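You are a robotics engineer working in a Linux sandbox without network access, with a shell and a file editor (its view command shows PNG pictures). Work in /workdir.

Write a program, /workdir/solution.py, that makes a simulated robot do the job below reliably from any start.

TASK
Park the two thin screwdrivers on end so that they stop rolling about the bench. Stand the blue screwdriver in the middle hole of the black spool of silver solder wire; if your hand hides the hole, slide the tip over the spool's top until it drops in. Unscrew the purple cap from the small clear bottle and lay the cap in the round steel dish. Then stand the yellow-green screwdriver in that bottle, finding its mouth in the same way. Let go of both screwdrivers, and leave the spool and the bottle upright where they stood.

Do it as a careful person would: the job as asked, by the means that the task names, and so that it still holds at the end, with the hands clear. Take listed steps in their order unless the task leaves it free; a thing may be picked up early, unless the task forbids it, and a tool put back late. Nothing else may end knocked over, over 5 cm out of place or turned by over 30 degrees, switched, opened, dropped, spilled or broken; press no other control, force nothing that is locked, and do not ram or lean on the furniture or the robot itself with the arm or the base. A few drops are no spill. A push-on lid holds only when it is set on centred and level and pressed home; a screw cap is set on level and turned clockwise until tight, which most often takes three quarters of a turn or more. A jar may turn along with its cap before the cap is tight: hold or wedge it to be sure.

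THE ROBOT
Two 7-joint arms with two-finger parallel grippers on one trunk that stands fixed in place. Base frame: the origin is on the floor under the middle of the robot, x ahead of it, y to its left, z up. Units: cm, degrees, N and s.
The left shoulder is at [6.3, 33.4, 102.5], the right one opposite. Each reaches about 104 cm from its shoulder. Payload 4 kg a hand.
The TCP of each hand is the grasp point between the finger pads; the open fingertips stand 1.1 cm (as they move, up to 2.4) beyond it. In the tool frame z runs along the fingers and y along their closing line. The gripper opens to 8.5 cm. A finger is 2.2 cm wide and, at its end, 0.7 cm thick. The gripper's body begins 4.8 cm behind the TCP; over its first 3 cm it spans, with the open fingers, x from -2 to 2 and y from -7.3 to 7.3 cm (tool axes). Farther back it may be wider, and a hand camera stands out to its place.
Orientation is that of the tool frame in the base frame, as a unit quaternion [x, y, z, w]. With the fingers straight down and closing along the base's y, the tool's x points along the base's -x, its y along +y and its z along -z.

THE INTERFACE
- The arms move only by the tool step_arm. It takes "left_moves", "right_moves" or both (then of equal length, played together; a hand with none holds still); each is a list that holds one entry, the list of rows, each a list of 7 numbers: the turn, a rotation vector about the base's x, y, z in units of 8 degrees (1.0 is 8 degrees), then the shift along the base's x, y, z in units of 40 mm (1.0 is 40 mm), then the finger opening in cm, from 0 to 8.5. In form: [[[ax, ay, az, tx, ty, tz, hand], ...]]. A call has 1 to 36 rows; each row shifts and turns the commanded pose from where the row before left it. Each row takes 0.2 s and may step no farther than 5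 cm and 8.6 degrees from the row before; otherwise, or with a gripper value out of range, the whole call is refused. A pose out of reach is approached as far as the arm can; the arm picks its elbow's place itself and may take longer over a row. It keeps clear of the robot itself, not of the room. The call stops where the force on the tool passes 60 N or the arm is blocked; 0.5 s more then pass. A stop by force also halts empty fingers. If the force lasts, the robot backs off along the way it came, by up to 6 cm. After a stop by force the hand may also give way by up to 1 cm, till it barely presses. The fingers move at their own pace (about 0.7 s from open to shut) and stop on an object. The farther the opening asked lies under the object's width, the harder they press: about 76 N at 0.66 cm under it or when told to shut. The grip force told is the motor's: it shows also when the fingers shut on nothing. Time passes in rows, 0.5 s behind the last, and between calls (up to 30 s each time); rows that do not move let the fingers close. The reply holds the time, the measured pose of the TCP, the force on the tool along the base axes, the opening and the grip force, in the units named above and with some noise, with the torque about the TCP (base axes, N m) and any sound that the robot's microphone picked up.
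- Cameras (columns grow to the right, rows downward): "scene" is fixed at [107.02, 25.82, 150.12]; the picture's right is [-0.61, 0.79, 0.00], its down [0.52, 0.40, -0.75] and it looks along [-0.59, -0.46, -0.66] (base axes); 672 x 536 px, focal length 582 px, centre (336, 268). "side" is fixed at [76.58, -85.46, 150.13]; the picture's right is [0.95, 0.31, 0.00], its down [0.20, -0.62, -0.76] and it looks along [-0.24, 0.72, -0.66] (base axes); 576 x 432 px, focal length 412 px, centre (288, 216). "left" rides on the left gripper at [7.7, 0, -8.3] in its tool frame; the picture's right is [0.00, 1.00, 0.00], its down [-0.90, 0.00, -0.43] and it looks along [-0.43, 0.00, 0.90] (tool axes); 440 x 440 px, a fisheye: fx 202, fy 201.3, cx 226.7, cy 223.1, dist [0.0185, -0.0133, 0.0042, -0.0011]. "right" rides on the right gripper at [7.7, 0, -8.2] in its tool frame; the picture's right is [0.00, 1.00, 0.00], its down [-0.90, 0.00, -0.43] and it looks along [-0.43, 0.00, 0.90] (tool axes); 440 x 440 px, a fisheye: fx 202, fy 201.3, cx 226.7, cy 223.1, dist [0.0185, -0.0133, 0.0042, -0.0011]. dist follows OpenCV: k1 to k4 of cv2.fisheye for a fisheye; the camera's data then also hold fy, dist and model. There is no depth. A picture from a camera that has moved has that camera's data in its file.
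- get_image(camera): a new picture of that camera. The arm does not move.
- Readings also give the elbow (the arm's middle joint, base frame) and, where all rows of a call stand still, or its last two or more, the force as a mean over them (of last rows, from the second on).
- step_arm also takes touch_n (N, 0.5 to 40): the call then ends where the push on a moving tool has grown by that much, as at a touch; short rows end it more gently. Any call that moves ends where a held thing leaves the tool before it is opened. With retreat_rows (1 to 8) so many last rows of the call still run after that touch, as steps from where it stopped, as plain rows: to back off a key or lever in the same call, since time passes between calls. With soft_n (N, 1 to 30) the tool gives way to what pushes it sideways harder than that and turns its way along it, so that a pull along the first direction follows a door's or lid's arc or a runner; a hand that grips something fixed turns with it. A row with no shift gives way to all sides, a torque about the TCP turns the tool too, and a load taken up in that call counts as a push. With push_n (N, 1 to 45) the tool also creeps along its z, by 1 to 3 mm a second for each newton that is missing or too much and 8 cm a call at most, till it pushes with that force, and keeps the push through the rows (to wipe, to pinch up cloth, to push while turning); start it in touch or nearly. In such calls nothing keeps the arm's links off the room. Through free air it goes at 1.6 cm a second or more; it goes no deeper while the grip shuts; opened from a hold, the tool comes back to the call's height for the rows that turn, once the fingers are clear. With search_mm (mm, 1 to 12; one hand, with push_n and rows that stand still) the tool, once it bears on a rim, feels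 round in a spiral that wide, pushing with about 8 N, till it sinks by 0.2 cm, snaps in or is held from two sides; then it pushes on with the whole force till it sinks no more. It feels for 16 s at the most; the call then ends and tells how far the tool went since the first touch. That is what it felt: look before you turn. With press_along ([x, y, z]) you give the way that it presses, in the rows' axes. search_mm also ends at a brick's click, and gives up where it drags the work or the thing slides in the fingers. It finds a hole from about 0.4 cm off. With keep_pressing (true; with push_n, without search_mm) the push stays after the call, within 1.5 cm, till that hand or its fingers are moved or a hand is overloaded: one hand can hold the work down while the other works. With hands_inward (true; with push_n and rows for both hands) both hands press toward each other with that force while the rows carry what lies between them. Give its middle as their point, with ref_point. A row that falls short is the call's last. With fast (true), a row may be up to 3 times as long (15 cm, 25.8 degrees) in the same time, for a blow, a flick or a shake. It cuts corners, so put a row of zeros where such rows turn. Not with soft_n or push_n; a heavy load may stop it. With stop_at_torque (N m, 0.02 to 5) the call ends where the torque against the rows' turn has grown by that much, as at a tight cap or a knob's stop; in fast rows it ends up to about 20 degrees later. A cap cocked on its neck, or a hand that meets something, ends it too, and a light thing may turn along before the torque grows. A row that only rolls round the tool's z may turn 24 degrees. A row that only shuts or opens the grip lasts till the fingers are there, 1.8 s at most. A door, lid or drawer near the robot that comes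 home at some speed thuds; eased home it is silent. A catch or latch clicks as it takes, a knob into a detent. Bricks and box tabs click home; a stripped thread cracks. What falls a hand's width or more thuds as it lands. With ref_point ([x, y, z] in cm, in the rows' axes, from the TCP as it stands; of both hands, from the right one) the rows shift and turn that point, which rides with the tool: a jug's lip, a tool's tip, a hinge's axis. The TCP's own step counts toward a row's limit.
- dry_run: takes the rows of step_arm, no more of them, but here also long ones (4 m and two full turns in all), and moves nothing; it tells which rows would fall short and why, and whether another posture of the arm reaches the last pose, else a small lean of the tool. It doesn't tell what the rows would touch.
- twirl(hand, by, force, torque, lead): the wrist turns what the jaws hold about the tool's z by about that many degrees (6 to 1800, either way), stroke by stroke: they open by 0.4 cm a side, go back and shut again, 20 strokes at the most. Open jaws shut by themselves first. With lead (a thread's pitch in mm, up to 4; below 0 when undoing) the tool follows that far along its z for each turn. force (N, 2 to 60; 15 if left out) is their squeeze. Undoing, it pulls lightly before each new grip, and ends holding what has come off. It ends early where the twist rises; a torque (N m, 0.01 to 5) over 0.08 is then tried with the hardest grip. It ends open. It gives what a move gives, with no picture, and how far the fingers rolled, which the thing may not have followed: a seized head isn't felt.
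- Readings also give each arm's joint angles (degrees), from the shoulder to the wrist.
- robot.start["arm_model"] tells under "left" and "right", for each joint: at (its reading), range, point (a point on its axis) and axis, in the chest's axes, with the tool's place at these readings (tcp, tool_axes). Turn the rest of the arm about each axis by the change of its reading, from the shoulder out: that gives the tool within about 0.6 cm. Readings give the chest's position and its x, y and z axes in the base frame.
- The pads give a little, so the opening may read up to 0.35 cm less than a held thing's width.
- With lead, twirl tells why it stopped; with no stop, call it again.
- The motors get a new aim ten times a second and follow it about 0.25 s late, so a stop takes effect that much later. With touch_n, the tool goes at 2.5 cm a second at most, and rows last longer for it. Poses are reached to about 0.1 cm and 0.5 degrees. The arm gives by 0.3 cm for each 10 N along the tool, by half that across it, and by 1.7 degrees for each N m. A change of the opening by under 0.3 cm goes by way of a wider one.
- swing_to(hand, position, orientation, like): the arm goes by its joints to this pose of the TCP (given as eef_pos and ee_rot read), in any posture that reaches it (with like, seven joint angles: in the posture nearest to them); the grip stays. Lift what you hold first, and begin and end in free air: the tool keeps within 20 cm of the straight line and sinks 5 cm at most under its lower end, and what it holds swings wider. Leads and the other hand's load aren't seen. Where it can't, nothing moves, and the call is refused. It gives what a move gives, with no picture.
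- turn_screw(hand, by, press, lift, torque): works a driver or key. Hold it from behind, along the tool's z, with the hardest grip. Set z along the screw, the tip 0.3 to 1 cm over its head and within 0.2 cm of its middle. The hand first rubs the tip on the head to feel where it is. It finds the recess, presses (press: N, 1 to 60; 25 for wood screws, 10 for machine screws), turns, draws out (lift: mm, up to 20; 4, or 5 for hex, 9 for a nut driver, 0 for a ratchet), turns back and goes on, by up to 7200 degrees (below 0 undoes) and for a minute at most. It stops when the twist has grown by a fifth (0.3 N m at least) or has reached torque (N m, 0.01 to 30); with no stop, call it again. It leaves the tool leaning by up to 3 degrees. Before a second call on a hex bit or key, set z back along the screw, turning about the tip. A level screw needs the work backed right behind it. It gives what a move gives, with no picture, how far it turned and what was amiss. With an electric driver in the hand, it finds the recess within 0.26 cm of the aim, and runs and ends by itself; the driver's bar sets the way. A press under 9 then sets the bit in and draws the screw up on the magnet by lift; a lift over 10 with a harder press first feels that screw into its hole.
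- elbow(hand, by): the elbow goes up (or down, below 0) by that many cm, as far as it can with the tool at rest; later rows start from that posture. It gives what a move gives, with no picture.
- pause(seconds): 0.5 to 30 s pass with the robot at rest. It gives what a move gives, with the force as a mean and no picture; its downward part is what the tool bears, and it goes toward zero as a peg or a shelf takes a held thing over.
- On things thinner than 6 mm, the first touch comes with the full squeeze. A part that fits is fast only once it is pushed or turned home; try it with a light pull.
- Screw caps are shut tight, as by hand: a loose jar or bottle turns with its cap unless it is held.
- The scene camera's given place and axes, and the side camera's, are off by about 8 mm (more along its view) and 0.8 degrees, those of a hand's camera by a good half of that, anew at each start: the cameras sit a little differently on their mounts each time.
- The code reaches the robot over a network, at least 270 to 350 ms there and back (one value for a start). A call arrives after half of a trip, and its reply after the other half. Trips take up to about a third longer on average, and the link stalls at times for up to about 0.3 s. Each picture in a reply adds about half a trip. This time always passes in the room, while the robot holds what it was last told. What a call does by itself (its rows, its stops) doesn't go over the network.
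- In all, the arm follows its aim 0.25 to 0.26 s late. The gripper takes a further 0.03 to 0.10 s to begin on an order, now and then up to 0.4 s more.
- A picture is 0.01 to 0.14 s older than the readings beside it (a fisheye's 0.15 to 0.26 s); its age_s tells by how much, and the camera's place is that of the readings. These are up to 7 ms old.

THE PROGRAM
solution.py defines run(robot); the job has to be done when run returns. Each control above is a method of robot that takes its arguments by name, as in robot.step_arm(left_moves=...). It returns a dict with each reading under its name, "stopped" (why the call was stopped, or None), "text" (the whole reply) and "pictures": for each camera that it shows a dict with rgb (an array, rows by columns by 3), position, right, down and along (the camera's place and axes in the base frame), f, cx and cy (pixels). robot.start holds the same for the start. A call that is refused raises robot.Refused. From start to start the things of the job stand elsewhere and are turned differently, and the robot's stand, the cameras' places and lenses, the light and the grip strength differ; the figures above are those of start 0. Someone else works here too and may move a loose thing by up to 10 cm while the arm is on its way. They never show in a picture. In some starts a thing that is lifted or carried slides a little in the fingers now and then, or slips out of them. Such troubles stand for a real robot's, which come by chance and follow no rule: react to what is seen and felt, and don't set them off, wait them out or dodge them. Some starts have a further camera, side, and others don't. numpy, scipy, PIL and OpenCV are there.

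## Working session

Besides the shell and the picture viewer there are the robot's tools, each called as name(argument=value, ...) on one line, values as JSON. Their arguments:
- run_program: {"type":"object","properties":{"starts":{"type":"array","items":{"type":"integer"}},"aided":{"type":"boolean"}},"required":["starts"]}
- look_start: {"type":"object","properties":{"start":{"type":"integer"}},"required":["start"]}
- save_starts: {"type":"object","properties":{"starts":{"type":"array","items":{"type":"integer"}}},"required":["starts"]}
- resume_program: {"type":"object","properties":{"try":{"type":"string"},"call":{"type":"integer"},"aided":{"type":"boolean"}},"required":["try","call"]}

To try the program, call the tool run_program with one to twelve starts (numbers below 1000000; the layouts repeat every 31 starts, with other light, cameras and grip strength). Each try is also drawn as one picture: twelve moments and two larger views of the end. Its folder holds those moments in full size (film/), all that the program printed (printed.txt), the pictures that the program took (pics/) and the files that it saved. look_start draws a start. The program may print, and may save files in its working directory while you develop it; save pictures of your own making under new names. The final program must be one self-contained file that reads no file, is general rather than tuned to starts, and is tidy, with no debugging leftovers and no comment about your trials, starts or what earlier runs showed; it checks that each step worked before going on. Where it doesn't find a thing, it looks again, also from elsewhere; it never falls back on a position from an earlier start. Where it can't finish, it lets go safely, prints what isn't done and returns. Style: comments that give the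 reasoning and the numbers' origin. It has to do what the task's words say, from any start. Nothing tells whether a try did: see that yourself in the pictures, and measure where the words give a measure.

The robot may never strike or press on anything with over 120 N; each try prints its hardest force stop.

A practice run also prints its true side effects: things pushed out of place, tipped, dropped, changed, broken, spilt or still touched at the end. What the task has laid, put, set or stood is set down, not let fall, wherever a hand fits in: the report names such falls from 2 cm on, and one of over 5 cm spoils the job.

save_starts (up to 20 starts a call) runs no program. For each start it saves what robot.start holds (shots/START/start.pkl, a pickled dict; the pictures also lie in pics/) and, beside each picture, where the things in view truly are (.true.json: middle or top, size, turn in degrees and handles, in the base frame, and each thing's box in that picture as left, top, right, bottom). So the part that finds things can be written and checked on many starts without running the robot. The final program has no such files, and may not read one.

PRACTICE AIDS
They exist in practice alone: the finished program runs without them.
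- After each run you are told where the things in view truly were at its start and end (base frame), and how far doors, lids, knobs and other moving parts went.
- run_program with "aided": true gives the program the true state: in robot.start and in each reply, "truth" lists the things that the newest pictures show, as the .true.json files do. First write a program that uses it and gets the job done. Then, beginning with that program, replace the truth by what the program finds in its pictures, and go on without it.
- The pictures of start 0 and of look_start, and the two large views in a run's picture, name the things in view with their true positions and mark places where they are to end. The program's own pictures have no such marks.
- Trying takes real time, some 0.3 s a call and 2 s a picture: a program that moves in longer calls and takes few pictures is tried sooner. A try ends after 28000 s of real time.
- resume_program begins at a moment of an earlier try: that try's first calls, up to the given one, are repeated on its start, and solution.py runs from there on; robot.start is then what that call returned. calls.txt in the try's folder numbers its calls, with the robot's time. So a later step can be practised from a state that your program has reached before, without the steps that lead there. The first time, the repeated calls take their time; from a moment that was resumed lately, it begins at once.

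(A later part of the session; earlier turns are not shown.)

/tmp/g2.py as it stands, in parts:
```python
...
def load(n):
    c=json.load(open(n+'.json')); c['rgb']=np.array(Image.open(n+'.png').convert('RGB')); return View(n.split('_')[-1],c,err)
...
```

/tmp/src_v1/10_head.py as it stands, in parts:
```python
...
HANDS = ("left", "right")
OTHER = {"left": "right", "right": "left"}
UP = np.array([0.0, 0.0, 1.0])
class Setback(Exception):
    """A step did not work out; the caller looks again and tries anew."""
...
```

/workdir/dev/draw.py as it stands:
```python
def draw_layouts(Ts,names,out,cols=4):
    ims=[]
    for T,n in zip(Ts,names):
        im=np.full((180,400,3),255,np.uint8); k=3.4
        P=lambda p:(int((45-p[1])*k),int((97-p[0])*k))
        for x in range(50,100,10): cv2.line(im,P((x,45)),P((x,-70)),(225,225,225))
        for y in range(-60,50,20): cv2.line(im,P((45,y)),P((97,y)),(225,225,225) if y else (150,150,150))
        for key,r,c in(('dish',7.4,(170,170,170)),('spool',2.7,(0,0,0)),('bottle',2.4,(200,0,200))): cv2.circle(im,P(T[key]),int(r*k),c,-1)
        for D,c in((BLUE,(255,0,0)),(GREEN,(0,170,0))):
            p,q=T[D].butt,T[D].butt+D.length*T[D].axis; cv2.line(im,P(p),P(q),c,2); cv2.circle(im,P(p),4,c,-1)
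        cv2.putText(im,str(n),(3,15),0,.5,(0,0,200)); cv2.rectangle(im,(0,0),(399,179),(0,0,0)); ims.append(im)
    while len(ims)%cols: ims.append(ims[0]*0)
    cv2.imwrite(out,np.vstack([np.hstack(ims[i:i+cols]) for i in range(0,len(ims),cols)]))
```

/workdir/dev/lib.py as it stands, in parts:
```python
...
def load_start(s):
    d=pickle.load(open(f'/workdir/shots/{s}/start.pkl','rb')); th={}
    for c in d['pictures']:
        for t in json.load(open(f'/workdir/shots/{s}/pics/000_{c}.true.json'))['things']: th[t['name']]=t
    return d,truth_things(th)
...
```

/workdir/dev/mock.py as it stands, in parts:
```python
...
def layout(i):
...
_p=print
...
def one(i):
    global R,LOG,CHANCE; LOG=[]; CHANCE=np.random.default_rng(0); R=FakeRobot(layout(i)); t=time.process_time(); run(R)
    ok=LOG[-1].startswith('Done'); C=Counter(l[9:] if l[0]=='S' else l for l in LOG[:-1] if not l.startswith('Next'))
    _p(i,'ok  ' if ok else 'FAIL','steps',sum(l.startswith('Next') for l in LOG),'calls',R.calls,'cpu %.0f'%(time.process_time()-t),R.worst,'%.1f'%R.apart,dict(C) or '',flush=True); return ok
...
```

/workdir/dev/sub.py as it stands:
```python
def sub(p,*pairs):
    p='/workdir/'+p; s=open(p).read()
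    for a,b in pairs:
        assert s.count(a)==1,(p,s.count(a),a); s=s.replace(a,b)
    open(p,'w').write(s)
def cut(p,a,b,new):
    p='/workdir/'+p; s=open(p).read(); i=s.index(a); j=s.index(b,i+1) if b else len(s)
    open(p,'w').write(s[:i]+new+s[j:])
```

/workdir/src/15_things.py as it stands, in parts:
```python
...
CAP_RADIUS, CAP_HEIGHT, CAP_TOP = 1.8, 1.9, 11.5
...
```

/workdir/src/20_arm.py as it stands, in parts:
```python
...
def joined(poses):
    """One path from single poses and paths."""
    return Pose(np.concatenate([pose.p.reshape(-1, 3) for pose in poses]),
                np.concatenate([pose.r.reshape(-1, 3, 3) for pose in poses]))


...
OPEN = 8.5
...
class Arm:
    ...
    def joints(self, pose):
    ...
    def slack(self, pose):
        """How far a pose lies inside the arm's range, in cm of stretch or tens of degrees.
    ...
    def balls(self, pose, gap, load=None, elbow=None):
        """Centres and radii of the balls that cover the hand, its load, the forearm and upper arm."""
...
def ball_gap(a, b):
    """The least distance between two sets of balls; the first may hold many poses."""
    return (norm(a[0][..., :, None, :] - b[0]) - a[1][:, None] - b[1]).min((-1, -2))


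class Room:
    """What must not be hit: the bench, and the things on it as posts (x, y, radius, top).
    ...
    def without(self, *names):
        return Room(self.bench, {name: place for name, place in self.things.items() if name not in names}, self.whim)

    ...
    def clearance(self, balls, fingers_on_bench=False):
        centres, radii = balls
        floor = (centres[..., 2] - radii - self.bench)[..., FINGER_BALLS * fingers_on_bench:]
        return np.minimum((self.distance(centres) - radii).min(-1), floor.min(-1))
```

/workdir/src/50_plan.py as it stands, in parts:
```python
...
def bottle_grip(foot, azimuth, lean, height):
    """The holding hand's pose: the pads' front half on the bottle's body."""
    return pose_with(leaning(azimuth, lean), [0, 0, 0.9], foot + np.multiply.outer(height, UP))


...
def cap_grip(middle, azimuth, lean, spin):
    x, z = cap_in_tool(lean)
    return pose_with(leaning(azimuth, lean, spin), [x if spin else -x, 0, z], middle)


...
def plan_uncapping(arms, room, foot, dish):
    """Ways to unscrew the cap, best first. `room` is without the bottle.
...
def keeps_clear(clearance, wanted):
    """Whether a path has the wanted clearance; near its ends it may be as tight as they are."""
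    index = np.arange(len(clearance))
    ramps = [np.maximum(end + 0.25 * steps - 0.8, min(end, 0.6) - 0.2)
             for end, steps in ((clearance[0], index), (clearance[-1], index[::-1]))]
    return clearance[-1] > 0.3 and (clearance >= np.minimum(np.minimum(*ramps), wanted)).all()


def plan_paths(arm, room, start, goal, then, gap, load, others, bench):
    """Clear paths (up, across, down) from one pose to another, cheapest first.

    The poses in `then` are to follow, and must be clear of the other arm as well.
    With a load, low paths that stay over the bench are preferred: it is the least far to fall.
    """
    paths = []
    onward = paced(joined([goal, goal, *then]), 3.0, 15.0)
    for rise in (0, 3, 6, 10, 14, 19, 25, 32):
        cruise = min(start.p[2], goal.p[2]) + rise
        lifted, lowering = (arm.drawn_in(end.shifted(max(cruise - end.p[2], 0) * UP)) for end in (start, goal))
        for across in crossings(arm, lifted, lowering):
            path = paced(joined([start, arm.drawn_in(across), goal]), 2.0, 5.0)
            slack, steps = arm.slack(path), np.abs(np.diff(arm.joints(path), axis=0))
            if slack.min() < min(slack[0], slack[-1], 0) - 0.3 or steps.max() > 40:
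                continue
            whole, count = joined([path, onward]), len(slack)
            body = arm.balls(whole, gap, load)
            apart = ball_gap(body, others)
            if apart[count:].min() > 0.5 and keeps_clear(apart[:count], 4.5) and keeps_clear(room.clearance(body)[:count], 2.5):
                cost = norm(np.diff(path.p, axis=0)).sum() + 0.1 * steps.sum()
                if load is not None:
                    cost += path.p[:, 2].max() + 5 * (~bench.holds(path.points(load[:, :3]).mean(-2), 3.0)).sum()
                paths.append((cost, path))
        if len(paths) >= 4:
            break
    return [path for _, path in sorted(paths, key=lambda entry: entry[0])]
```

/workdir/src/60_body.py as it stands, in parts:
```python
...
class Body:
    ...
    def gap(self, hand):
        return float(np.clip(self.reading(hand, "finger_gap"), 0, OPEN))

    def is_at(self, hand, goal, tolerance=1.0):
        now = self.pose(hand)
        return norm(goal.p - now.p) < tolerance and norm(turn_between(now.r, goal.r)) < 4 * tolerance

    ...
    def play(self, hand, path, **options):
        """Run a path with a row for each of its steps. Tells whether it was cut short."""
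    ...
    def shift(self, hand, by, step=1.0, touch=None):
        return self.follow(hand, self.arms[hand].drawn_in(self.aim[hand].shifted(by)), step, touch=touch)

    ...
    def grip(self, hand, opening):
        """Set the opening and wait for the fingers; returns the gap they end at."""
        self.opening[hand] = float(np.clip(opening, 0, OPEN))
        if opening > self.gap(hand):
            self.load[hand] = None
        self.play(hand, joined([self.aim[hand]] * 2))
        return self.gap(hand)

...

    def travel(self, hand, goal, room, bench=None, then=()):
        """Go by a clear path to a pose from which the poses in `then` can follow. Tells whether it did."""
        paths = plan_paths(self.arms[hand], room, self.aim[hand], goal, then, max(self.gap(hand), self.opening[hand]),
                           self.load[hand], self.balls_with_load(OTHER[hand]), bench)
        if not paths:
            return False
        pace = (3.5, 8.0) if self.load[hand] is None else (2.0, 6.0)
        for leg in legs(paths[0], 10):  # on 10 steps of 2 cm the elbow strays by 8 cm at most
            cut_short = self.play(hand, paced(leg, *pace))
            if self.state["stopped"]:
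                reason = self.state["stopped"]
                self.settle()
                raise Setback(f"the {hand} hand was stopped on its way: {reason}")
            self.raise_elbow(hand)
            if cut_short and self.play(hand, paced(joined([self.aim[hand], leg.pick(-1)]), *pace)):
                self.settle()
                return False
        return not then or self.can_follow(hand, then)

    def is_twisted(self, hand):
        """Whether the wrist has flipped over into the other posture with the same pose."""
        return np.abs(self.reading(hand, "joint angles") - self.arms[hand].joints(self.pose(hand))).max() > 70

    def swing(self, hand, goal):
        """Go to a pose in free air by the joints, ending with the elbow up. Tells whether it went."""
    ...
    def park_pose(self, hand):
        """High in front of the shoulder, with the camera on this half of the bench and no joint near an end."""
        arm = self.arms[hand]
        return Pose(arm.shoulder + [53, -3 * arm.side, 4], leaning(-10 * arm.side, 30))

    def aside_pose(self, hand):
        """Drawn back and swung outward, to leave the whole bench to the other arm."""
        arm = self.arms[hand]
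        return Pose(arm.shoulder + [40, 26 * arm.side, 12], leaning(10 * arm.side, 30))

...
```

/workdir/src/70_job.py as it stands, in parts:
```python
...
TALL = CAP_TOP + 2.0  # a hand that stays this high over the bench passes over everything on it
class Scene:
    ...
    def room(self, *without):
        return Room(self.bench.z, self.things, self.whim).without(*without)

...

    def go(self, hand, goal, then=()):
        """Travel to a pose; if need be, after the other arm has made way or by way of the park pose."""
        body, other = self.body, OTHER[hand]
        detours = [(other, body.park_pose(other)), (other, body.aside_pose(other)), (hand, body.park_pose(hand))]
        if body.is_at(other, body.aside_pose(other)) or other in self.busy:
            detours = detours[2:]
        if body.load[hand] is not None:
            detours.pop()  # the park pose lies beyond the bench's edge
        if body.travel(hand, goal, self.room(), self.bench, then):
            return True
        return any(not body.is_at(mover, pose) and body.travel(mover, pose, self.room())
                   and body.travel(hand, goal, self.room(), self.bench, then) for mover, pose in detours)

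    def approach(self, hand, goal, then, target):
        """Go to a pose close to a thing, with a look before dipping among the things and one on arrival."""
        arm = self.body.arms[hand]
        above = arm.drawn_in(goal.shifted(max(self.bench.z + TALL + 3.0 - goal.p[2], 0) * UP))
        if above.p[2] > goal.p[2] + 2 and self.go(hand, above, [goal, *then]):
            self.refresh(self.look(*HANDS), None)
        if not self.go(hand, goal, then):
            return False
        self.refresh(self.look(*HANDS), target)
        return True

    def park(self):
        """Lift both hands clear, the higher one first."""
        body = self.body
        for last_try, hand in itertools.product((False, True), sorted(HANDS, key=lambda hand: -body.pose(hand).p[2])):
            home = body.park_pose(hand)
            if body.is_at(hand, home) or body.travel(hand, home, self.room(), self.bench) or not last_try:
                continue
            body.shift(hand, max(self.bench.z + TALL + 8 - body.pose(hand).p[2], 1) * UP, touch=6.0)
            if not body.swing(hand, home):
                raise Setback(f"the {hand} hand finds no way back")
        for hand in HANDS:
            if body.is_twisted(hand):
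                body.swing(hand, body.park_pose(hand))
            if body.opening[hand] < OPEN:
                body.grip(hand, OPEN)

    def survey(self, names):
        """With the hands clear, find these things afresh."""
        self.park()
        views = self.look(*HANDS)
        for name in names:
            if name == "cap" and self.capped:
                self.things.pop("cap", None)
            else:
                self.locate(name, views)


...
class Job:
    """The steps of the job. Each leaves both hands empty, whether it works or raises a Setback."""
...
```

```bash
cd /workdir && cat > dev/dbg.py <<'E'
import sys
src=open('/workdir/dev/mock.py').read().split("if __name__")[0]; exec(src)
_pp=plan_paths; _pu=Job.reach_for_bottle
def plan_paths(arm,room,start,goal,then,gap,load,others,bench):
    r=_pp(arm,room,start,goal,then,gap,load,others,bench)
    if not r or V:
        P=joined([start,goal,*then]); B=arm.balls(P,gap,load)
        _p('   path',len(r),'L' if arm.side>0 else 'R',start.p,goal.p,'slack',arm.slack(P)[:5],'room',room.clearance(B)[:5],'apart',ball_gap(B,others),np.round(arm.joints(goal)))
    return r
def rb(s):
    p=_pu(s); _p(p); return p
Job.reach_for_bottle=rb
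def print(*a):
    LOG.append(a[0]); _p(*a)
    if sum(l.startswith('Setb') for l in LOG)>=N: sys.exit()
V=len(sys.argv)>3; N=int(sys.argv[2])
one(int(sys.argv[1]))
E
python3 dev/dbg.py 3 1 | cut -c1-250; python3 dev/dbg.py 1 1 | cut -c1-250;python3 dev/dbg.py 19 1 | cut -c1-250
```

```text
Next: stand the blue screwdriver in the spool.
Next: unscrew the cap.
Uncapping(score=np.float64(17.397909829733184), holder='left', hold=(np.float64(-70.0), np.float64(86.0), np.float64(6.6)), turner='right', lean=20, spin=0, first=np.float64(-30.0), stroke=80.0)
   path 0 R [ 59.   -30.01 106.47] [ 81.19 -19.76  94.36] slack [2.11 1.32 2.38 3.59 4.14] room [19.72  4.43  1.95  1.95  1.95] apart [24.66  3.58  1.69  0.84  0.19 -0.09  0.08  0.65  1.47  2.44  2.37] [ 16.  62.   0.  26.  14.  78. -47.]
Setback: there is no way to the cap.
Next: stand the blue screwdriver in the spool.
Next: unscrew the cap.
Uncapping(score=np.float64(16.25567928201107), holder='left', hold=(np.float64(-10.0), np.float64(86.0), np.float64(6.6)), turner='right', lean=20, spin=0, first=np.float64(0.0), stroke=50.0)
   path 0 R [ 59.   -30.01 106.47] [ 81.13 -25.1   94.36] slack [2.11 4.28 3.69 3.67 3.82] room [19.72  4.43  1.95  1.95  1.95] apart [13.28  4.62  1.03  1.6   2.29  1.69  0.84  0.19] [ 7. 54.  0. 44.  3. 63. -8.]
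Setback: there is no way to the cap.
Next: stand the blue screwdriver in the spool.
Next: unscrew the cap.
Uncapping(score=np.float64(17.31080285915226), holder='left', hold=(np.float64(-60.0), np.float64(86.0), np.float64(6.6)), turner='right', lean=20, spin=0, first=np.float64(-40.0), stroke=110.0)
   path 0 R [ 59.   -30.01 106.47] [ 78.94 -19.3   94.36] slack [2.11 1.87 2.94 4.42 4.12] room [19.72  4.43  1.95  1.95  1.95] apart [21.8   4.98  1.6   2.29  1.69  0.84  0.19 -0.09  0.08  0.65  1.47  2.44  2.37  2.33] [ 18.  60.   0.  29.  17.  80.
Setback: there is no way to the cap.
```

```bash
cd /workdir && cat > /tmp/t.py <<'E'
exec(open('/workdir/dev/lib.py').read())
T=load_start(19)[1]; foot=T['bottle']
p=plan_uncapping(ARMS,Room(78,T).without('bottle'),foot,T['dish'])[0]; print(p)
hold=bottle_grip(foot,*p.hold); cap=foot+(CAP_TOP-CAP_HEIGHT/2)*UP
G=cap_grip(cap,p.first+np.arange(0,p.stroke+1,10),p.lean,p.spin)
for g in (5.4,8.5): print(g,ball_gap(ARMS[p.turner].balls(G,g),ARMS[p.holder].balls(hold,4.8)))
E
python3 /tmp/t.py
```

```text
Uncapping(score=np.float64(17.445932911561222), holder='left', hold=(np.float64(-70.0), np.float64(86.0), np.float64(6.6)), turner='right', lean=20, spin=0, first=np.float64(-40.0), stroke=110.0)
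5.4 [2.15 1.69 1.31 1.19 1.32 1.47 1.85 2.41 2.27 2.1  2.03 2.07]
8.5 [ 2.29  1.69  0.84  0.19 -0.09  0.08  0.65  1.47  2.44  2.38  2.33  2.44]
```

```bash
cd /workdir && python3 - <<'E'
import re
exec(open('/workdir/dev/sub.py').read())
p='/workdir/src/70_job.py'; s=open(p).read()
s=re.sub(r'body\.opening\[([\w.]+)\] = (\w+)',r'body.grip(\1, \2)',s); open(p,'w').write(s)
sub('src/60_body.py',('''goal, then, max(self.gap(hand), self.opening[hand]),
                           self.load[hand], self''','''goal, then, self.gap(hand), self.load[hand],
                           self'''),
('''        self.opening[hand] = float(np.clip(opening, 0, OPEN))
        if opening > self.gap(hand):
            self.load[hand] = None
        self.play(hand, joined([self.aim[hand]] * 2))
''','''        opening = min(opening, OPEN)
        if opening > self.gap(hand):
            self.load[hand] = None
        if opening != self.opening[hand]:
            self.opening[hand] = opening
            self.play(hand, joined([self.aim[hand]] * 2))
'''))
sub('src/70_job.py',('''            if body.opening[hand] < OPEN:
                body.grip(hand, OPEN)''','''            body.grip(hand, OPEN)'''))
E
cat > dev/mock2.sh <<'E'
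cd /workdir; export OMP_NUM_THREADS=1 OPENBLAS_NUM_THREADS=1; m=$(( ($1+$2)/2 ))
python3 dev/mock.py $1 $m > /tmp/a.txt 2>&1 &  python3 dev/mock.py $m $2 > /tmp/b.txt 2>&1; wait; cat /tmp/a.txt /tmp/b.txt | grep -v "ok .* $"
E
sh dev/mock2.sh 0 120
```

```text
5 ok   steps 4 calls 191 cpu 3 (1.4, 'bottle') 1.0 {'swing': 1}
42 ok   steps 3 calls 135 cpu 7 (0.8, 'spool') -2.0 {'swing': 1}
55 ok   steps 6 calls 234 cpu 26 (1.2, 'bottle') 0.5 {"the blue screwdriver can't be turned upright as it is held.": 3}
failed []
60 ok   steps 4 calls 158 cpu 12 (1.3, 'bottle') 0.3 {'swing': 1}
74 FAIL steps 9 calls 33 cpu 1 (2.8, 'blue screwdriver') 8.4 {"the two hands can't get at the bottle together.": 8}
79 FAIL steps 9 calls 38 cpu 1 (2.2, 'blue screwdriver') 9.0 {"the two hands can't get at the bottle together.": 8}
85 ok   steps 3 calls 144 cpu 3 (1.4, 'bottle') -1.7 {'swing': 1}
89 FAIL steps 9 calls 34 cpu 1 (2.8, 'blue screwdriver') 5.1 {"the two hands can't get at the bottle together.": 8}
91 ok   steps 4 calls 163 cpu 11 (1.3, 'bottle') 0.1 {'swing': 1}
102 ok   steps 3 calls 139 cpu 5 (1.4, 'bottle') -2.4 {'swing': 1}
103 ok   steps 4 calls 159 cpu 8 (1.3, 'bottle') 0.2 {'swing': 1}
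112 ok   steps 4 calls 153 cpu 7 (1.3, 'bottle') -1.6 {'swing': 1}
113 ok   steps 3 calls 130 cpu 6 (1.2, 'bottle') 1.5 {'swing': 1}
115 FAIL steps 9 calls 34 cpu 1 (2.8, 'blue screwdriver') 8.2 {"the two hands can't get at the bottle together.": 8}
failed [74, 79, 89, 115]
```

```bash
cd /workdir && cat > dev/showlay.py <<'E'
import sys
exec(open('/workdir/dev/mock.py').read().split("if __name__")[0])
ids=[int(x) for x in sys.argv[1].split(',')]; draw_layouts([layout(i) for i in ids],ids,'/tmp/lay.png')
E
python3 dev/showlay.py 74,79,89,115,5,42,55,85,102,112,91,103; for i in 5 42 85 102; do echo == $i; python3 dev/dbg.py $i 1 | cut -c1-220 | sed 's/np.float64//g'| head -12; done; python3 dev/dbg.py 55 1 | cut -c1-220 | head
```

```text
== 5
Next: stand the blue screwdriver in the spool.
Next: unscrew the cap.
   path 0 L [ 59.    29.99 106.47] [ 73.82 -19.6   94.5 ] slack [2.11 3.71 3.18 2.73] room [19.7   6.21  1.8   0.76] apart [46.09  2.42 11.06 13.72] [  55.   71.   -0.   58.  110.   61. -133.]
Uncapping(score=(15.677507521804143), holder='left', hold=((0.0), (86.0), (6.6)), turner='right', lean=20, spin=0, first=(10.0), stroke=40.0)
   path 0 L [ 73.82 -19.6   85.15] [ 59.    29.99 106.47] slack [3.18 2.11] room [ 1.8 19.7] apart [ 8.25 44.64] [ 0. 11. -0. 98. -7. 41. 14.]
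   path 0 L [ 73.82 -19.6   85.15] [ 59.    29.99 106.47] slack [3.18 2.11] room [ 1.8 19.7] apart [10.63 47.03] [ 0. 11. -0. 98. -7. 41. 14.]
   path 0 L [ 73.82 -19.6   85.15] [ 59.    29.99 106.47] slack [3.18 2.11] room [ 1.8 19.7] apart [10.63 47.03] [ 0. 11. -0. 98. -7. 41. 14.]
Next: stand the yellow-green screwdriver in the bottle.
Next: stand the yellow-green screwdriver in the bottle.
   path 0 L [67.18  9.16 83.67] [ 79.39 -19.6  103.77] slack [4.03 2.86 2.61 2.61 2.87] room [ 2.86  2.2  -2.9  -2.9   1.8 ] apart [32.97 -0.85  2.92  2.92  2.81] [ 50.  64.  -0.  37.  73.  49. -88.]
Done: both screwdrivers stand and the cap lies in the dish.
5 ok   steps 4 calls 191 cpu 4 (1.4, 'bottle') 1.0 {'swing': 1}
== 42
Next: stand the blue screwdriver in the spool.
Next: unscrew the cap.
   path 0 L [ 59.    29.99 106.47] [ 60.55 -32.08  94.5 ] slack [2.11 3.18 3.18 2.79] room [19.7   3.75  3.99  0.76] apart [46.09  2.97  8.2   8.81] [  67.   65.   -0.   55.   87.   52. -112.]
Uncapping(score=(20.536322147321194), holder='left', hold=((-10.0), (70.0), (5.5)), turner='right', lean=10, spin=180, first=(120.0), stroke=100.0)
Next: stand the yellow-green screwdriver in the bottle.
   path 0 L [80.81 24.27 83.67] [ 65.59 -32.96 103.77] slack [3.9  3.12 2.89 2.89 3.15] room [ 2.38  2.2  -2.9  -2.9   1.8 ] apart [49.57 -2.98  1.79  1.79  3.45] [ 63.  63.  -0.  39.  74.  51. -90.]
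   path 0 L [ 60.96 -32.15  93.19] [ 59.    29.99 106.47] slack [3.15 2.11] room [ 3.96 19.7 ] apart [ 3.42 46.54] [ 0. 11. -0. 98. -7. 41. 14.]
   path 0 L [ 60.96 -32.15  93.19] [ 59.    29.99 106.47] slack [3.15 2.11] room [ 3.96 19.7 ] apart [ 3.42 46.54] [ 0. 11. -0. 98. -7. 41. 14.]
Done: both screwdrivers stand and the cap lies in the dish.
42 ok   steps 3 calls 135 cpu 8 (0.8, 'spool') -2.0 {'swing': 1}
== 85
Next: stand the blue screwdriver in the spool.
Next: unscrew the cap.
Uncapping(score=(15.54753402407905), holder='left', hold=((-50.0), (86.0), (6.6)), turner='right', lean=20, spin=0, first=(-30.0), stroke=80.0)
Next: stand the yellow-green screwdriver in the bottle.
   path 0 L [66.64 10.99 83.59] [ 80.72 -33.36 103.81] slack [4.44 0.24 0.3  0.3  1.6 ] room [ 2.86  2.2  -2.9  -2.9   1.81] apart [33.83 -5.12  4.78  4.78  4.88] [ 51.  78.  -0.  16.  77.  31. -81.]
   path 0 L [ 76.09 -31.68  92.  ] [ 59.    29.99 106.47] slack [1.6  2.11] room [ 4.12 15.76] apart [ 4.82 46.54] [ 0. 11. -0. 98. -7. 41. 14.]
   path 0 L [ 76.09 -31.68  92.  ] [ 59.    29.99 106.47] slack [1.6  2.11] room [ 4.12 15.76] apart [ 4.82 46.54] [ 0. 11. -0. 98. -7. 41. 14.]
Done: both screwdrivers stand and the cap lies in the dish.
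85 ok   steps 3 calls 144 cpu 4 (1.4, 'bottle') -1.7 {'swing': 1}
== 102
Next: stand the blue screwdriver in the spool.
Next: unscrew the cap.
   path 0 L [ 59.    29.99 106.47] [ 71.49 -28.01  94.5 ] slack [2.11 2.31 1.8  2.14] room [19.7   7.19  1.8   0.76] apart [46.09  1.34 10.18 12.45] [  54.   68.   -0.   64.  132.   49. -147.]
Uncapping(score=(18.25793782845533), holder='left', hold=((-20.0), (86.0), (6.6)), turner='right', lean=10, spin=0, first=(-40.0), stroke=80.0)
Next: stand the yellow-green screwdriver in the bottle.
   path 0 L [57.64 -5.24 83.59] [ 76.69 -30.32 103.81] slack [3.88 1.85 1.91 1.91 2.91] room [ 2.86  2.2  -2.9  -2.9   1.81] apart [17.34 -3.28  5.17  5.17  2.56] [ 55.  72.  -0.  29.  87.  44. -96.]
   path 0 L [ 71.84 -29.46  92.  ] [ 59.    29.99 106.47] slack [2.91 2.11] room [ 4.12 19.7 ] apart [ 2.48 46.54] [ 0. 11. -0. 98. -7. 41. 14.]
   path 0 L [ 71.84 -29.46  92.  ] [ 59.    29.99 106.47] slack [2.91 2.11] room [ 4.12 19.7 ] apart [ 2.48 46.54] [ 0. 11. -0. 98. -7. 41. 14.]
Done: both screwdrivers stand and the cap lies in the dish.
102 ok   steps 3 calls 139 cpu 6 (1.4, 'bottle') -2.4 {'swing': 1}
Next: stand the blue screwdriver in the spool.
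   path 0 L [ 59.    29.99 106.47] [ 56.2  -26.05  94.5 ] slack [2.11 0.31 2.08 2.61] room [19.7   6.7   4.41  0.34] apart [46.54 -2.59  2.6   4.83] [ 60.  68.  -0.  17.  28.  83. -68.]
   path 0 L [ 56.2  -26.05  83.67] [76.45  7.45 93.04] slack [2.34 4.5  4.39 4.23 4.59] room [ 1.29  2.49 -2.69 -2.73  1.2 ] apart [19.56 56.33 57.14 56.12 56.71] [  3.  59.  -0.  50. -52.  67. -82.]
   path 0 L [ 56.2  -26.05  83.67] [78.26  8.62 92.94] slack [2.34 4.6  4.21 4.55 4.2 ] room [ 1.29  2.49 -2.69 -2.73  1.13] apart [19.56 57.13 57.6  57.55 58.22] [  1.  61.  -0.  49. -55.  66. -93.]
   path 0 L [ 56.2  -26.05  83.67] [76.08  7.35 93.02] slack [2.34 3.22 2.99 2.71 3.  ] room [ 1.29  2.49 -2.69 -2.73  1.18] apart [19.56 55.06 55.88 54.86 55.33] [  4.  52.  -0.  66. -58.  52. -78.]
   path 0 L [ 56.2  -26.05  83.67] [78.22 11.12 92.52] slack [2.34 4.16 4.44 4.02 3.67] room [ 1.29  2.49 -2.69 -2.73  1.18] apart [19.56 59.45 59.74 60.53 61.57] [ -4.  64.   0.  53. -69.  70. -83.]
   path 0 L [ 56.2  -26.05  83.67] [78.24  9.72 92.82] slack [2.34 3.59 3.29 3.68 3.99] room [ 1.29  2.49 -2.69 -2.73  1.08] apart [19.56 56.81 57.19 57.51 58.18] [  0.  56.  -0.  63. -65.  56. -89.]
   path 0 L [ 56.2  -26.05  83.67] [77.    7.53 93.05] slack [2.34 2.52 2.24 2.27 2.54] room [ 1.29  2.49 -2.69 -2.73  1.21] apart [19.56 54.41 55.06 54.36 54.75] [  5.  50.  -0.  69. -59.  45. -88.]
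   path 0 L [ 56.2  -26.05  83.67] [77.58 10.75 92.67] slack [2.34 2.65 2.54 2.84 3.11] room [ 1.29  2.49 -2.69 -2.73  1.1 ] apart [19.56 56.26 56.56 57.2  57.89] [  0.  51.  -0.  78. -81.  46. -77.]
   path 0 L [ 56.2  -26.05  83.67] [76.66 11.64 92.44] slack [2.34 3.   3.01 3.4  3.67] room [ 1.29  2.49 -2.69 -2.73  1.2 ] apart [19.56 56.97 57.27 58.17 59.1 ] [ -2.  52.   0.  84. -94.  50. -62.]
```

View /tmp/lay.png

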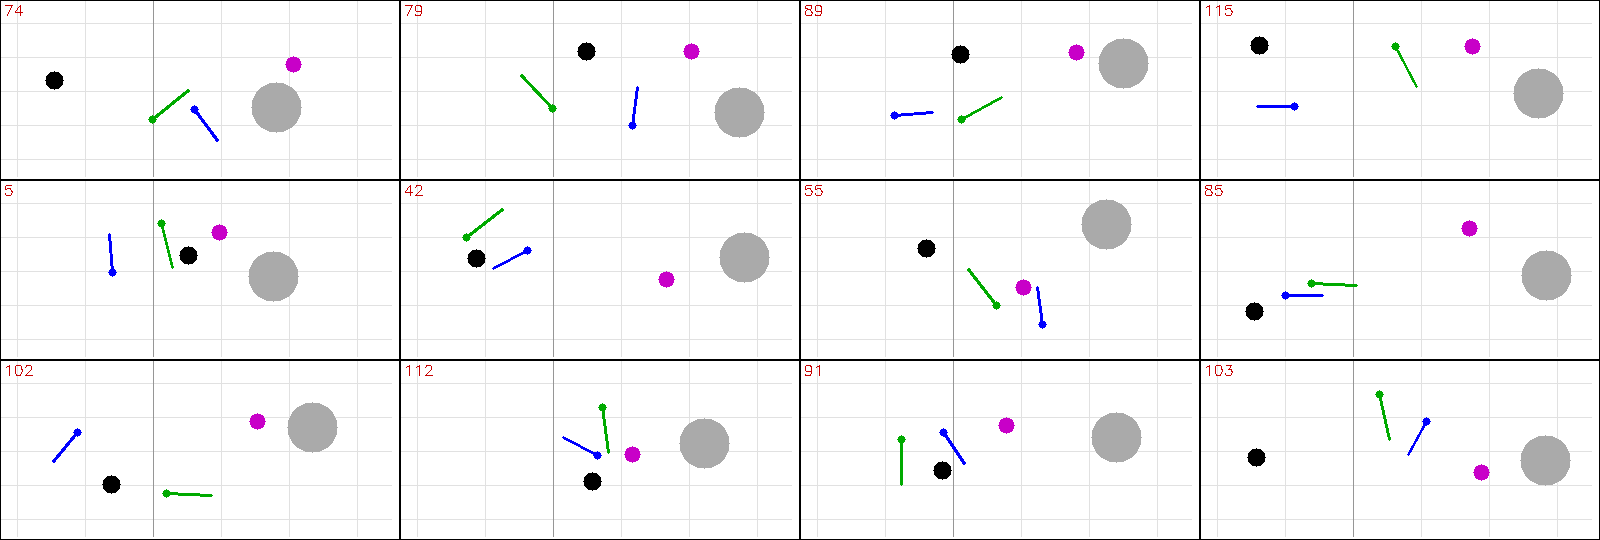

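```bash
cd /workdir && python3 - <<'E'
exec(open('/workdir/dev/sub.py').read())
sub('src/50_plan.py',('''def plan_paths(arm, room, start, goal, then, gap, load, others, bench):''','''# The room that a path leaves to things and to the other arm, and the share of full speed on it.
Margins = namedtuple("Margins", "things arm speed")
ROOMY, TIGHT = Margins(2.5, 4.5, 1.0), Margins(1.0, 2.5, 0.4)


def plan_paths(arm, room, start, goal, then, gap, load, others, bench, margins):'''),
('''            if apart[count:].min() > 0.5 and keeps_clear(apart[:count], 4.5) and keeps_clear(room.clearance(body)[:count], 2.5):''',
'''            if (apart[count:].min() > 0.5 and keeps_clear(apart[:count], margins.arm)
                    and keeps_clear(room.clearance(body)[:count], margins.things)):'''))
sub('src/60_body.py',('room, bench=None, then=()):','room, bench=None, then=(), margins=ROOMY):'),
('(OTHER[hand]), bench)','(OTHER[hand]), bench, margins)'),
('pace = (3.5, 8.0) if self.load[hand] is None else (2.0, 6.0)','pace = margins.speed * np.array([3.5, 8.0] if self.load[hand] is None else [2.0, 6.0])'))
J='src/70_job.py'
cut(J,'    def go(self, hand','    def approach(','''    def go(self, hand, goal, then=()):
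        """Travel to a pose: if need be after the other arm has made way, by the park pose, or by a tight path."""
        body, other = self.body, OTHER[hand]

        def travel(margins):
            return body.travel(hand, goal, self.room(), self.bench, then, margins)

        detours = []
        if other not in self.busy and not body.is_at(other, body.aside_pose(other)):
            detours += [(other, body.park_pose(other)), (other, body.aside_pose(other))]
        detours.append((hand, body.park_pose(hand)))
        if travel(ROOMY):
            return True
        for mover, pose in detours:
            # These poses lie beyond the bench's edge, so they are for empty hands only.
            if body.load[mover] is None and not body.is_at(mover, pose) and not body.is_at(hand, goal):
                if body.travel(mover, pose, self.room()) and travel(ROOMY):
                    return True
        return travel(TIGHT)

''')
cut(J,'    def park(self):','    def survey(','''    def park(self):
        """Lift both hands clear, the higher one first; it may have to make way for the other once more."""
        body = self.body
        for hand in sorted(HANDS, key=lambda hand: -body.pose(hand).p[2]) * 2:
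            if not body.is_at(hand, body.park_pose(hand)):
                self.go(hand, body.park_pose(hand))
        for hand in HANDS:
            if not body.is_at(hand, body.park_pose(hand)) or body.is_twisted(hand):
                body.shift(hand, max(self.bench.z + TALL + 8 - body.pose(hand).p[2], 1) * UP, touch=6.0)
                if not body.swing(hand, body.park_pose(hand)):
                    raise Setback(f"the {hand} hand finds no way back")
            body.grip(hand, OPEN)

''')
E
sh dev/build.sh; sh dev/mock2.sh 0 120
```

```text
failed []
74 FAIL steps 9 calls 33 cpu 1 (2.8, 'blue screwdriver') 8.4 {"the two hands can't get at the bottle together.": 8}
79 FAIL steps 9 calls 38 cpu 1 (2.2, 'blue screwdriver') 9.0 {"the two hands can't get at the bottle together.": 8}
89 FAIL steps 9 calls 34 cpu 1 (2.8, 'blue screwdriver') 5.1 {"the two hands can't get at the bottle together.": 8}
115 FAIL steps 9 calls 34 cpu 1 (2.8, 'blue screwdriver') 8.2 {"the two hands can't get at the bottle together.": 8}
failed [74, 79, 89, 115]
```

run_program(starts=[32,36,34,35,37,38], aided=true)

```text
start 32: the program ran to its end; ended at 734 s after 484 calls; force stops 0; side effects: none; picture: runs/012_start32/film.png
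truly, at the start (base frame, cm): blue screwdriver middle [67.4, -21.1, 78.5], turned 8.0 degrees; solder spool middle [82.2, -10.6, 79.4], turned 6.0 degrees; small clear bottle middle [81.6, -25.1, 83.6], turned 0.0 degrees; steel parts dish middle [82.5, -46.9, 80.1], turned -42.0 degrees; green screwdriver middle [71.6, -7.9, 78.4], turned 148.0 degrees
truly, at the end (base frame, cm): blue screwdriver middle [83.3, -9.7, 83.2], turned -41.0 degrees; solder spool middle [82.2, -10.6, 79.4], turned 6.0 degrees; small clear bottle middle [81.6, -25.2, 83.6], turned 3.0 degrees; steel parts dish middle [82.5, -46.9, 80.1], turned -42.0 degrees; green screwdriver middle [81.8, -25.7, 85.1], turned 40.0 degrees; lid middle [82.8, -46.7, 79.3], turned -90.0 degrees
truly, parts that move: charger switch turns from -9 (shut) to 9 (open) degrees: -9 at the start, -9 to -9 on the way, -9 at the end; heater knob turns from 0 (shut) to 120 (open) degrees: 0 at the start, 0 to 0 on the way, 0 at the end
Setback: the blue screwdriver has moved.
Setback: the right hand has lost what it held.
Setback: the right hand has lost what it held.
Setback: the right hand has lost what it held.
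Setback: the right hand was stopped on its way: stopped in row 1 (right hand): the held thing left the tool; the commanded pose is now the measured one.
Done: both screwdrivers stand and the cap lies in the dish.
calls 484 pics 148 cpu 53

start 36: the program ran to its end; ended at 664 s after 412 calls; force stops 0; side effects: none; picture: runs/012_start36/film.png
truly, at the start (base frame, cm): blue screwdriver middle [75.3, 12.3, 78.5], turned 95.0 degrees; solder spool middle [74.8, -10.5, 79.4], turned -11.0 degrees; small clear bottle middle [81.7, -19.6, 83.6], turned 77.0 degrees; steel parts dish middle [68.6, -35.4, 80.1], turned 132.0 degrees; green screwdriver middle [77.7, -4.0, 78.4], turned -76.0 degrees
truly, at the end (base frame, cm): blue screwdriver middle [73.6, -9.0, 83.3], turned 11.0 degrees; solder spool middle [74.8, -10.5, 79.4], turned -11.0 degrees; small clear bottle middle [81.6, -19.7, 83.6], turned 75.0 degrees; steel parts dish middle [68.6, -35.4, 80.1], turned 132.0 degrees; green screwdriver middle [81.2, -19.7, 85.1], turned -88.0 degrees; lid middle [68.7, -35.4, 79.3], turned -4.0 degrees; charging cable middle [93.6, 30.6, 78.2]
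truly, parts that move: charger switch turns from -9 (shut) to 9 (open) degrees: -9 at the start, -9 to -9 on the way, -9 at the end; top bench drawer unit drawer slides from 0 (shut) to 273 (open) mm: 0 at the start, 0 to 0 on the way, 0 at the end
Done: both screwdrivers stand and the cap lies in the dish.
calls 412 pics 116 cpu 35

start 34: the program ran to its end; ended at 1061 s after 720 calls; force stops 0; side effects: none; picture: runs/012_start34/film.png
truly, at the start (base frame, cm): blue screwdriver middle [69.3, -10.7, 78.5], turned -25.0 degrees; solder spool middle [81.8, 28.6, 79.4], turned 100.0 degrees; small clear bottle middle [81.6, -20.0, 83.6], turned -94.0 degrees; steel parts dish middle [79.0, -48.7, 80.1], turned -21.0 degrees; green screwdriver middle [71.8, 6.3, 78.4], turned -43.0 degrees
truly, at the end (base frame, cm): blue screwdriver middle [81.6, 27.3, 83.2], turned 6.0 degrees; solder spool middle [81.8, 28.7, 79.4], turned 100.0 degrees; small clear bottle middle [81.6, -20.1, 83.6], turned -94.0 degrees; steel parts dish middle [79.0, -48.7, 80.1], turned -21.0 degrees; green screwdriver middle [81.8, -20.5, 85.1], turned -140.0 degrees; lid middle [79.3, -48.5, 79.3], turned -163.0 degrees
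truly, parts that move: charger switch turns from -9 (shut) to 9 (open) degrees: -9 at the start, -9 to -9 on the way, -9 at the end; top bench drawer unit drawer slides from 0 (shut) to 273 (open) mm: 0 at the start, 0 to 0 on the way, 0 at the end
Setback: the right hand has lost what it held.
Setback: the blue screwdriver has moved.
Setback: the left hand did not get to its pose: out of reach.
Setback: the fingers missed the yellow-green screwdriver.
Setback: the left hand did not get to its pose: out of reach.
Setback: the left hand has lost what it held.
Setback: the left hand was stopped on its way: stopped in row 1 (left hand): the held thing left the tool; the commanded pose is now the measured one.
Setback: the left hand has lost what it held.
Setback: the left hand was stopped on its way: stopped in row 1 (left hand): the held thing left the tool; the commanded pose is now the measured one.
Done: both screwdrivers stand and the cap lies in the dish.
calls 720 pics 232 cpu 81

start 35: the program ran to its end; ended at 483 s after 324 calls; force stops 0; side effects: none; picture: runs/012_start35/film.png
truly, at the start (base frame, cm): blue screwdriver middle [57.2, -23.3, 78.5], turned -60.0 degrees; solder spool middle [62.6, -1.5, 79.4], turned 49.0 degrees; small clear bottle middle [72.0, -28.4, 83.6], turned 78.0 degrees; steel parts dish middle [68.2, -41.5, 80.1], turned -94.0 degrees; green screwdriver middle [69.7, -18.2, 78.4], turned -60.0 degrees; lid middle [72.0, -28.4, 88.6], turned 78.0 degrees
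truly, at the end (base frame, cm): blue screwdriver middle [61.9, -0.3, 83.2], turned 29.0 degrees; solder spool middle [62.6, -1.6, 79.4], turned 49.0 degrees; small clear bottle middle [72.0, -28.3, 83.6], turned 82.0 degrees; steel parts dish middle [68.2, -41.5, 80.1], turned -94.0 degrees; green screwdriver middle [71.8, -28.6, 85.1], turned -30.0 degrees; lid middle [68.3, -41.4, 79.3], turned 23.0 degrees; charging cable middle [88.6, 30.6, 78.2]
truly, parts that move: charger switch turns from -9 (shut) to 9 (open) degrees: -9 at the start, -9 to -9 on the way, -9 at the end
Done: both screwdrivers stand and the cap lies in the dish.
calls 324 pics 100 cpu 32

start 37: the program ran to its end; ended at 477 s after 299 calls; force stops 0; side effects: none; picture: runs/012_start37/film.png
truly, at the start (base frame, cm): blue screwdriver middle [73.0, -9.2, 78.5], turned -151.0 degrees; solder spool middle [61.5, 7.6, 79.4], turned -89.0 degrees; small clear bottle middle [70.4, -21.7, 83.6], turned 129.0 degrees; steel parts dish middle [71.2, -50.7, 80.1], turned 93.0 degrees; green screwdriver middle [72.1, 2.8, 78.4], turned 119.0 degrees
truly, at the end (base frame, cm): blue screwdriver middle [62.1, 8.9, 83.2], turned -110.0 degrees; solder spool middle [61.5, 7.6, 79.4], turned -89.0 degrees; small clear bottle middle [70.4, -21.8, 83.6], turned 133.0 degrees; steel parts dish middle [71.2, -50.7, 80.1], turned 93.0 degrees; green screwdriver middle [70.6, -21.2, 85.1], turned -180.0 degrees; lid middle [71.3, -50.5, 79.3], turned 100.0 degrees; usb plug middle [84.6, 56.5, 110.0], turned 108.0 degrees; earbud middle [86.7, 55.3, 112.1], turned 130.0 degrees; thick usb cable middle [84.9, 55.9, 121.7]; earbud middle [87.6, 55.3, 120.3],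 turned 127.0 degrees; earphone cable middle [86.9, 55.4, 122.1]; usb plug middle [86.0, 57.1, 121.7], turned 139.0 degrees; charging cable middle [88.6, 20.6, 78.2]; neckband pod middle [88.0, 61.5, 105.9], turned 141.0 degrees; usb plug middle [92.7, 58.4, 106.6], turned 129.0 degrees
truly, parts that move: charger switch turns from -9 (shut) to 9 (open) degrees: -9 at the start, -9 to -9 on the way, -9 at the end; top bench drawer unit drawer slides from 0 (shut) to 273 (open) mm: 0 at the start, 0 to 0 on the way, 0 at the end
Done: both screwdrivers stand and the cap lies in the dish.
calls 299 pics 96 cpu 33

start 38: the program ran to its end; ended at 530 s after 353 calls; force stops 0; side effects: none; picture: runs/012_start38/film.png
truly, at the start (base frame, cm): blue screwdriver middle [73.4, 6.6, 78.5], turned 47.0 degrees; solder spool middle [67.8, 28.9, 79.4], turned -71.0 degrees; small clear bottle middle [55.8, -7.4, 83.6], turned -30.0 degrees; steel parts dish middle [68.0, -31.4, 80.1], turned 91.0 degrees; green screwdriver middle [72.7, -4.6, 78.4], turned -38.0 degrees; lid middle [55.8, -7.4, 88.6], turned -30.0 degrees
truly, at the end (base frame, cm): blue screwdriver middle [68.8, 31.1, 83.3], turned -44.0 degrees; solder spool middle [67.8, 28.9, 79.4], turned -71.0 degrees; small clear bottle middle [55.7, -7.5, 83.6], turned -28.0 degrees; steel parts dish middle [68.0, -31.4, 80.1], turned 91.0 degrees; green screwdriver middle [56.1, -7.8, 85.1], turned -180.0 degrees; lid middle [68.2, -31.2, 79.3], turned -58.0 degrees; usb plug middle [84.6, 56.5, 110.0], turned 108.0 degrees; earbud middle [86.7, 55.3, 112.1], turned 130.0 degrees; thick usb cable middle [84.9, 55.9, 121.7]; charging cable middle [88.6, 20.6, 78.2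]; neckband pod middle [88.0, 61.5, 105.9], turned 141.0 degrees; usb plug middle [92.7, 58.4, 106.6], turned 129.0 degrees
truly, parts that move: charger switch turns from -9 (shut) to 9 (open) degrees: -9 at the start, -9 to -9 on the way, -9 at the end
Done: both screwdrivers stand and the cap lies in the dish.
calls 353 pics 116 cpu 38
```

```bash
cd /workdir && cat > dev/tr.sh <<'E'
# tr.sh run start [before]
grep -v "find \|pics\|elbow" /workdir/runs/$(printf %03d $1)_start$2/trace.txt | sed 's/the force on the tool changed by as much as was asked/TOUCH/; s/ q \[[^]]*\]//; s/step_ //' | grep -B${3:-10} "PRINT Setback" | cut -c1-190
E
sh dev/tr.sh 12 32 9
```

```text
[53]    plan_direct (10.18 right P[ 66.94 -17.17  80.73]z[ 0.05 -0.34 -0.94] ([ 2.52 -0.    1.41] [-0.94 -0.    0.34])) 0.2s
[53] >> pick 
[54]   r 1  t 99.2 [58.93, -30.06, 106.49] F [-0.32, -0.03, 0.01] g 3.18  
[55]   r 7  t 101.5 [62.93, -23.54, 100.47] F [-0.3, 0.0, -0.7] g 3.18  
[57]   r 7  t 106.0 [67.02, -17.15, 94.53] F [0.3, 0.9, -0.6] g 3.18  
[58]    go True 0.0s
[64]     TRUTH blue screwdriver [67.4, -21.1, 78.5] -> [66.6, -31.0, 78.5] 6.0 1
[64]   r 3  t 113.3 [66.93, -17.05, 85.66] F [-0.7, -0.3, 0.0] g 3.18  
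[65]    go True 0.0s
[70] PRINT Setback: the blue screwdriver has moved.
--
[89]   r 3  t 145.6 [66.42, -27.09, 85.62] F [0.3, 0.7, -0.7] g 3.23  
[91]    go True 0.0s
[97]   r 3  t 153.6 [66.42, -27.13, 83.05] F [-0.1, 0.0, 0.4] g 3.23  
[98]   r 4 4.0 t 155.3 [66.39, -27.21, 81.21] F [-0.1, 0.1, 0.3] g 3.23  
[99]   r 18 2.5 t 158.4 [66.4, -27.15, 80.6] F [0.3, 0.4, 0.6] g 3.23  stopped in row 11 (right hand): TOUCH
[101]   r 2  t 161.0 [66.38, -27.14, 80.75] F [-0.6, 0.4, 0.5] g 3.23  
[102]   r 1  t 162.2 [66.38, -27.14, 80.74] F [-0.05, 0.09, 0.41] g 1.66  
[103]   r 1  t 163.7 [66.38, -27.14, 80.75] F [0.25, -0.21, 0.3] g 0.97  
[104]   r 5  t 166.0 [66.42, -27.12, 83.72] F [-0.5, 0.2, -0.4] g 0.01  stopped in row 5 (right hand): the held thing left the tool; the commanded pose is now the measured one
[104] PRINT Setback: the right hand has lost what it held.
--
[351]   r 18 2.5 t 536.1 [68.57, -12.82, 80.49] F [-0.6, -0.9, 1.0] g 3.23  stopped in row 14 (right hand): TOUCH
[353]   r 2  t 538.7 [68.55, -12.76, 80.71] F [-0.5, 0.4, -0.3] g 3.23  
[354]   r 1  t 540.0 [68.55, -12.76, 80.71] F [0.02, 0.06, 0.27] g 1.44  
[355]   r 1  t 541.5 [68.55, -12.77, 80.72] F [-0.18, -0.16, 0.09] g 0.8  
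[356]   r 5  t 543.4 [68.54, -12.79, 83.68] F [-0.4, -0.8, -0.5] g 0.8  
[356] >> insert 
[356] >> take_stance 
[357]     TRUTH green screwdriver [71.6, -7.9, 81.3] -> [71.2, -8.8, 78.4] 63.0 90
[357]   r 8  t 545.8 [68.64, -12.81, 95.15] F [-0.2, -0.6, 0.5] g 0.02  stopped in row 8 (right hand): the held thing left the tool; the commanded pose is now the measured one
[357] PRINT Setback: the right hand has lost what it held.
--
[378]    go True 0.0s
[384]   r 3  t 580.4 [68.75, -13.71, 83.2] F [0.5, -0.3, 0.4] g 3.15  
[385]   r 4 4.0 t 582.1 [68.8, -13.75, 81.26] F [0.3, 0.6, -0.6] g 3.15  
[386]   r 18 2.5 t 585.8 [68.75, -13.77, 80.5] F [-0.8, -0.6, 0.6] g 3.15  stopped in row 15 (right hand): TOUCH
[388]   r 2  t 588.6 [68.8, -13.74, 80.67] F [-1.2, -0.7, -0.1] g 3.15  
[389]   r 1  t 589.8 [68.8, -13.75, 80.65] F [-0.22, 0.02, 0.13] g 1.35  
[390]   r 1  t 591.3 [68.8, -13.75, 80.65] F [-0.01, 0.07, -0.03] g 0.81  
[391]     TRUTH green screwdriver [71.3, -8.8, 78.4] -> [71.7, -9.1, 78.4] -25.0 180
[391]   r 5  t 593.1 [68.83, -13.79, 83.73] F [-0.1, 0.8, 0.1] g 0.0  
[391] PRINT Setback: the right hand has lost what it held.
[391] >> survey 
[392]   r 6  t 594.2 [68.78, -13.78, 83.71] F [-1.1, -0.9, -0.2] g 0.0  stopped in row 1 (right hand): the held thing left the tool; the commanded pose is now the measured one
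[393] PRINT Setback: the right hand was stopped on its way: stopped in row 1 (right hand): the held thing left the tool; the commanded pose is now the measured one.
```

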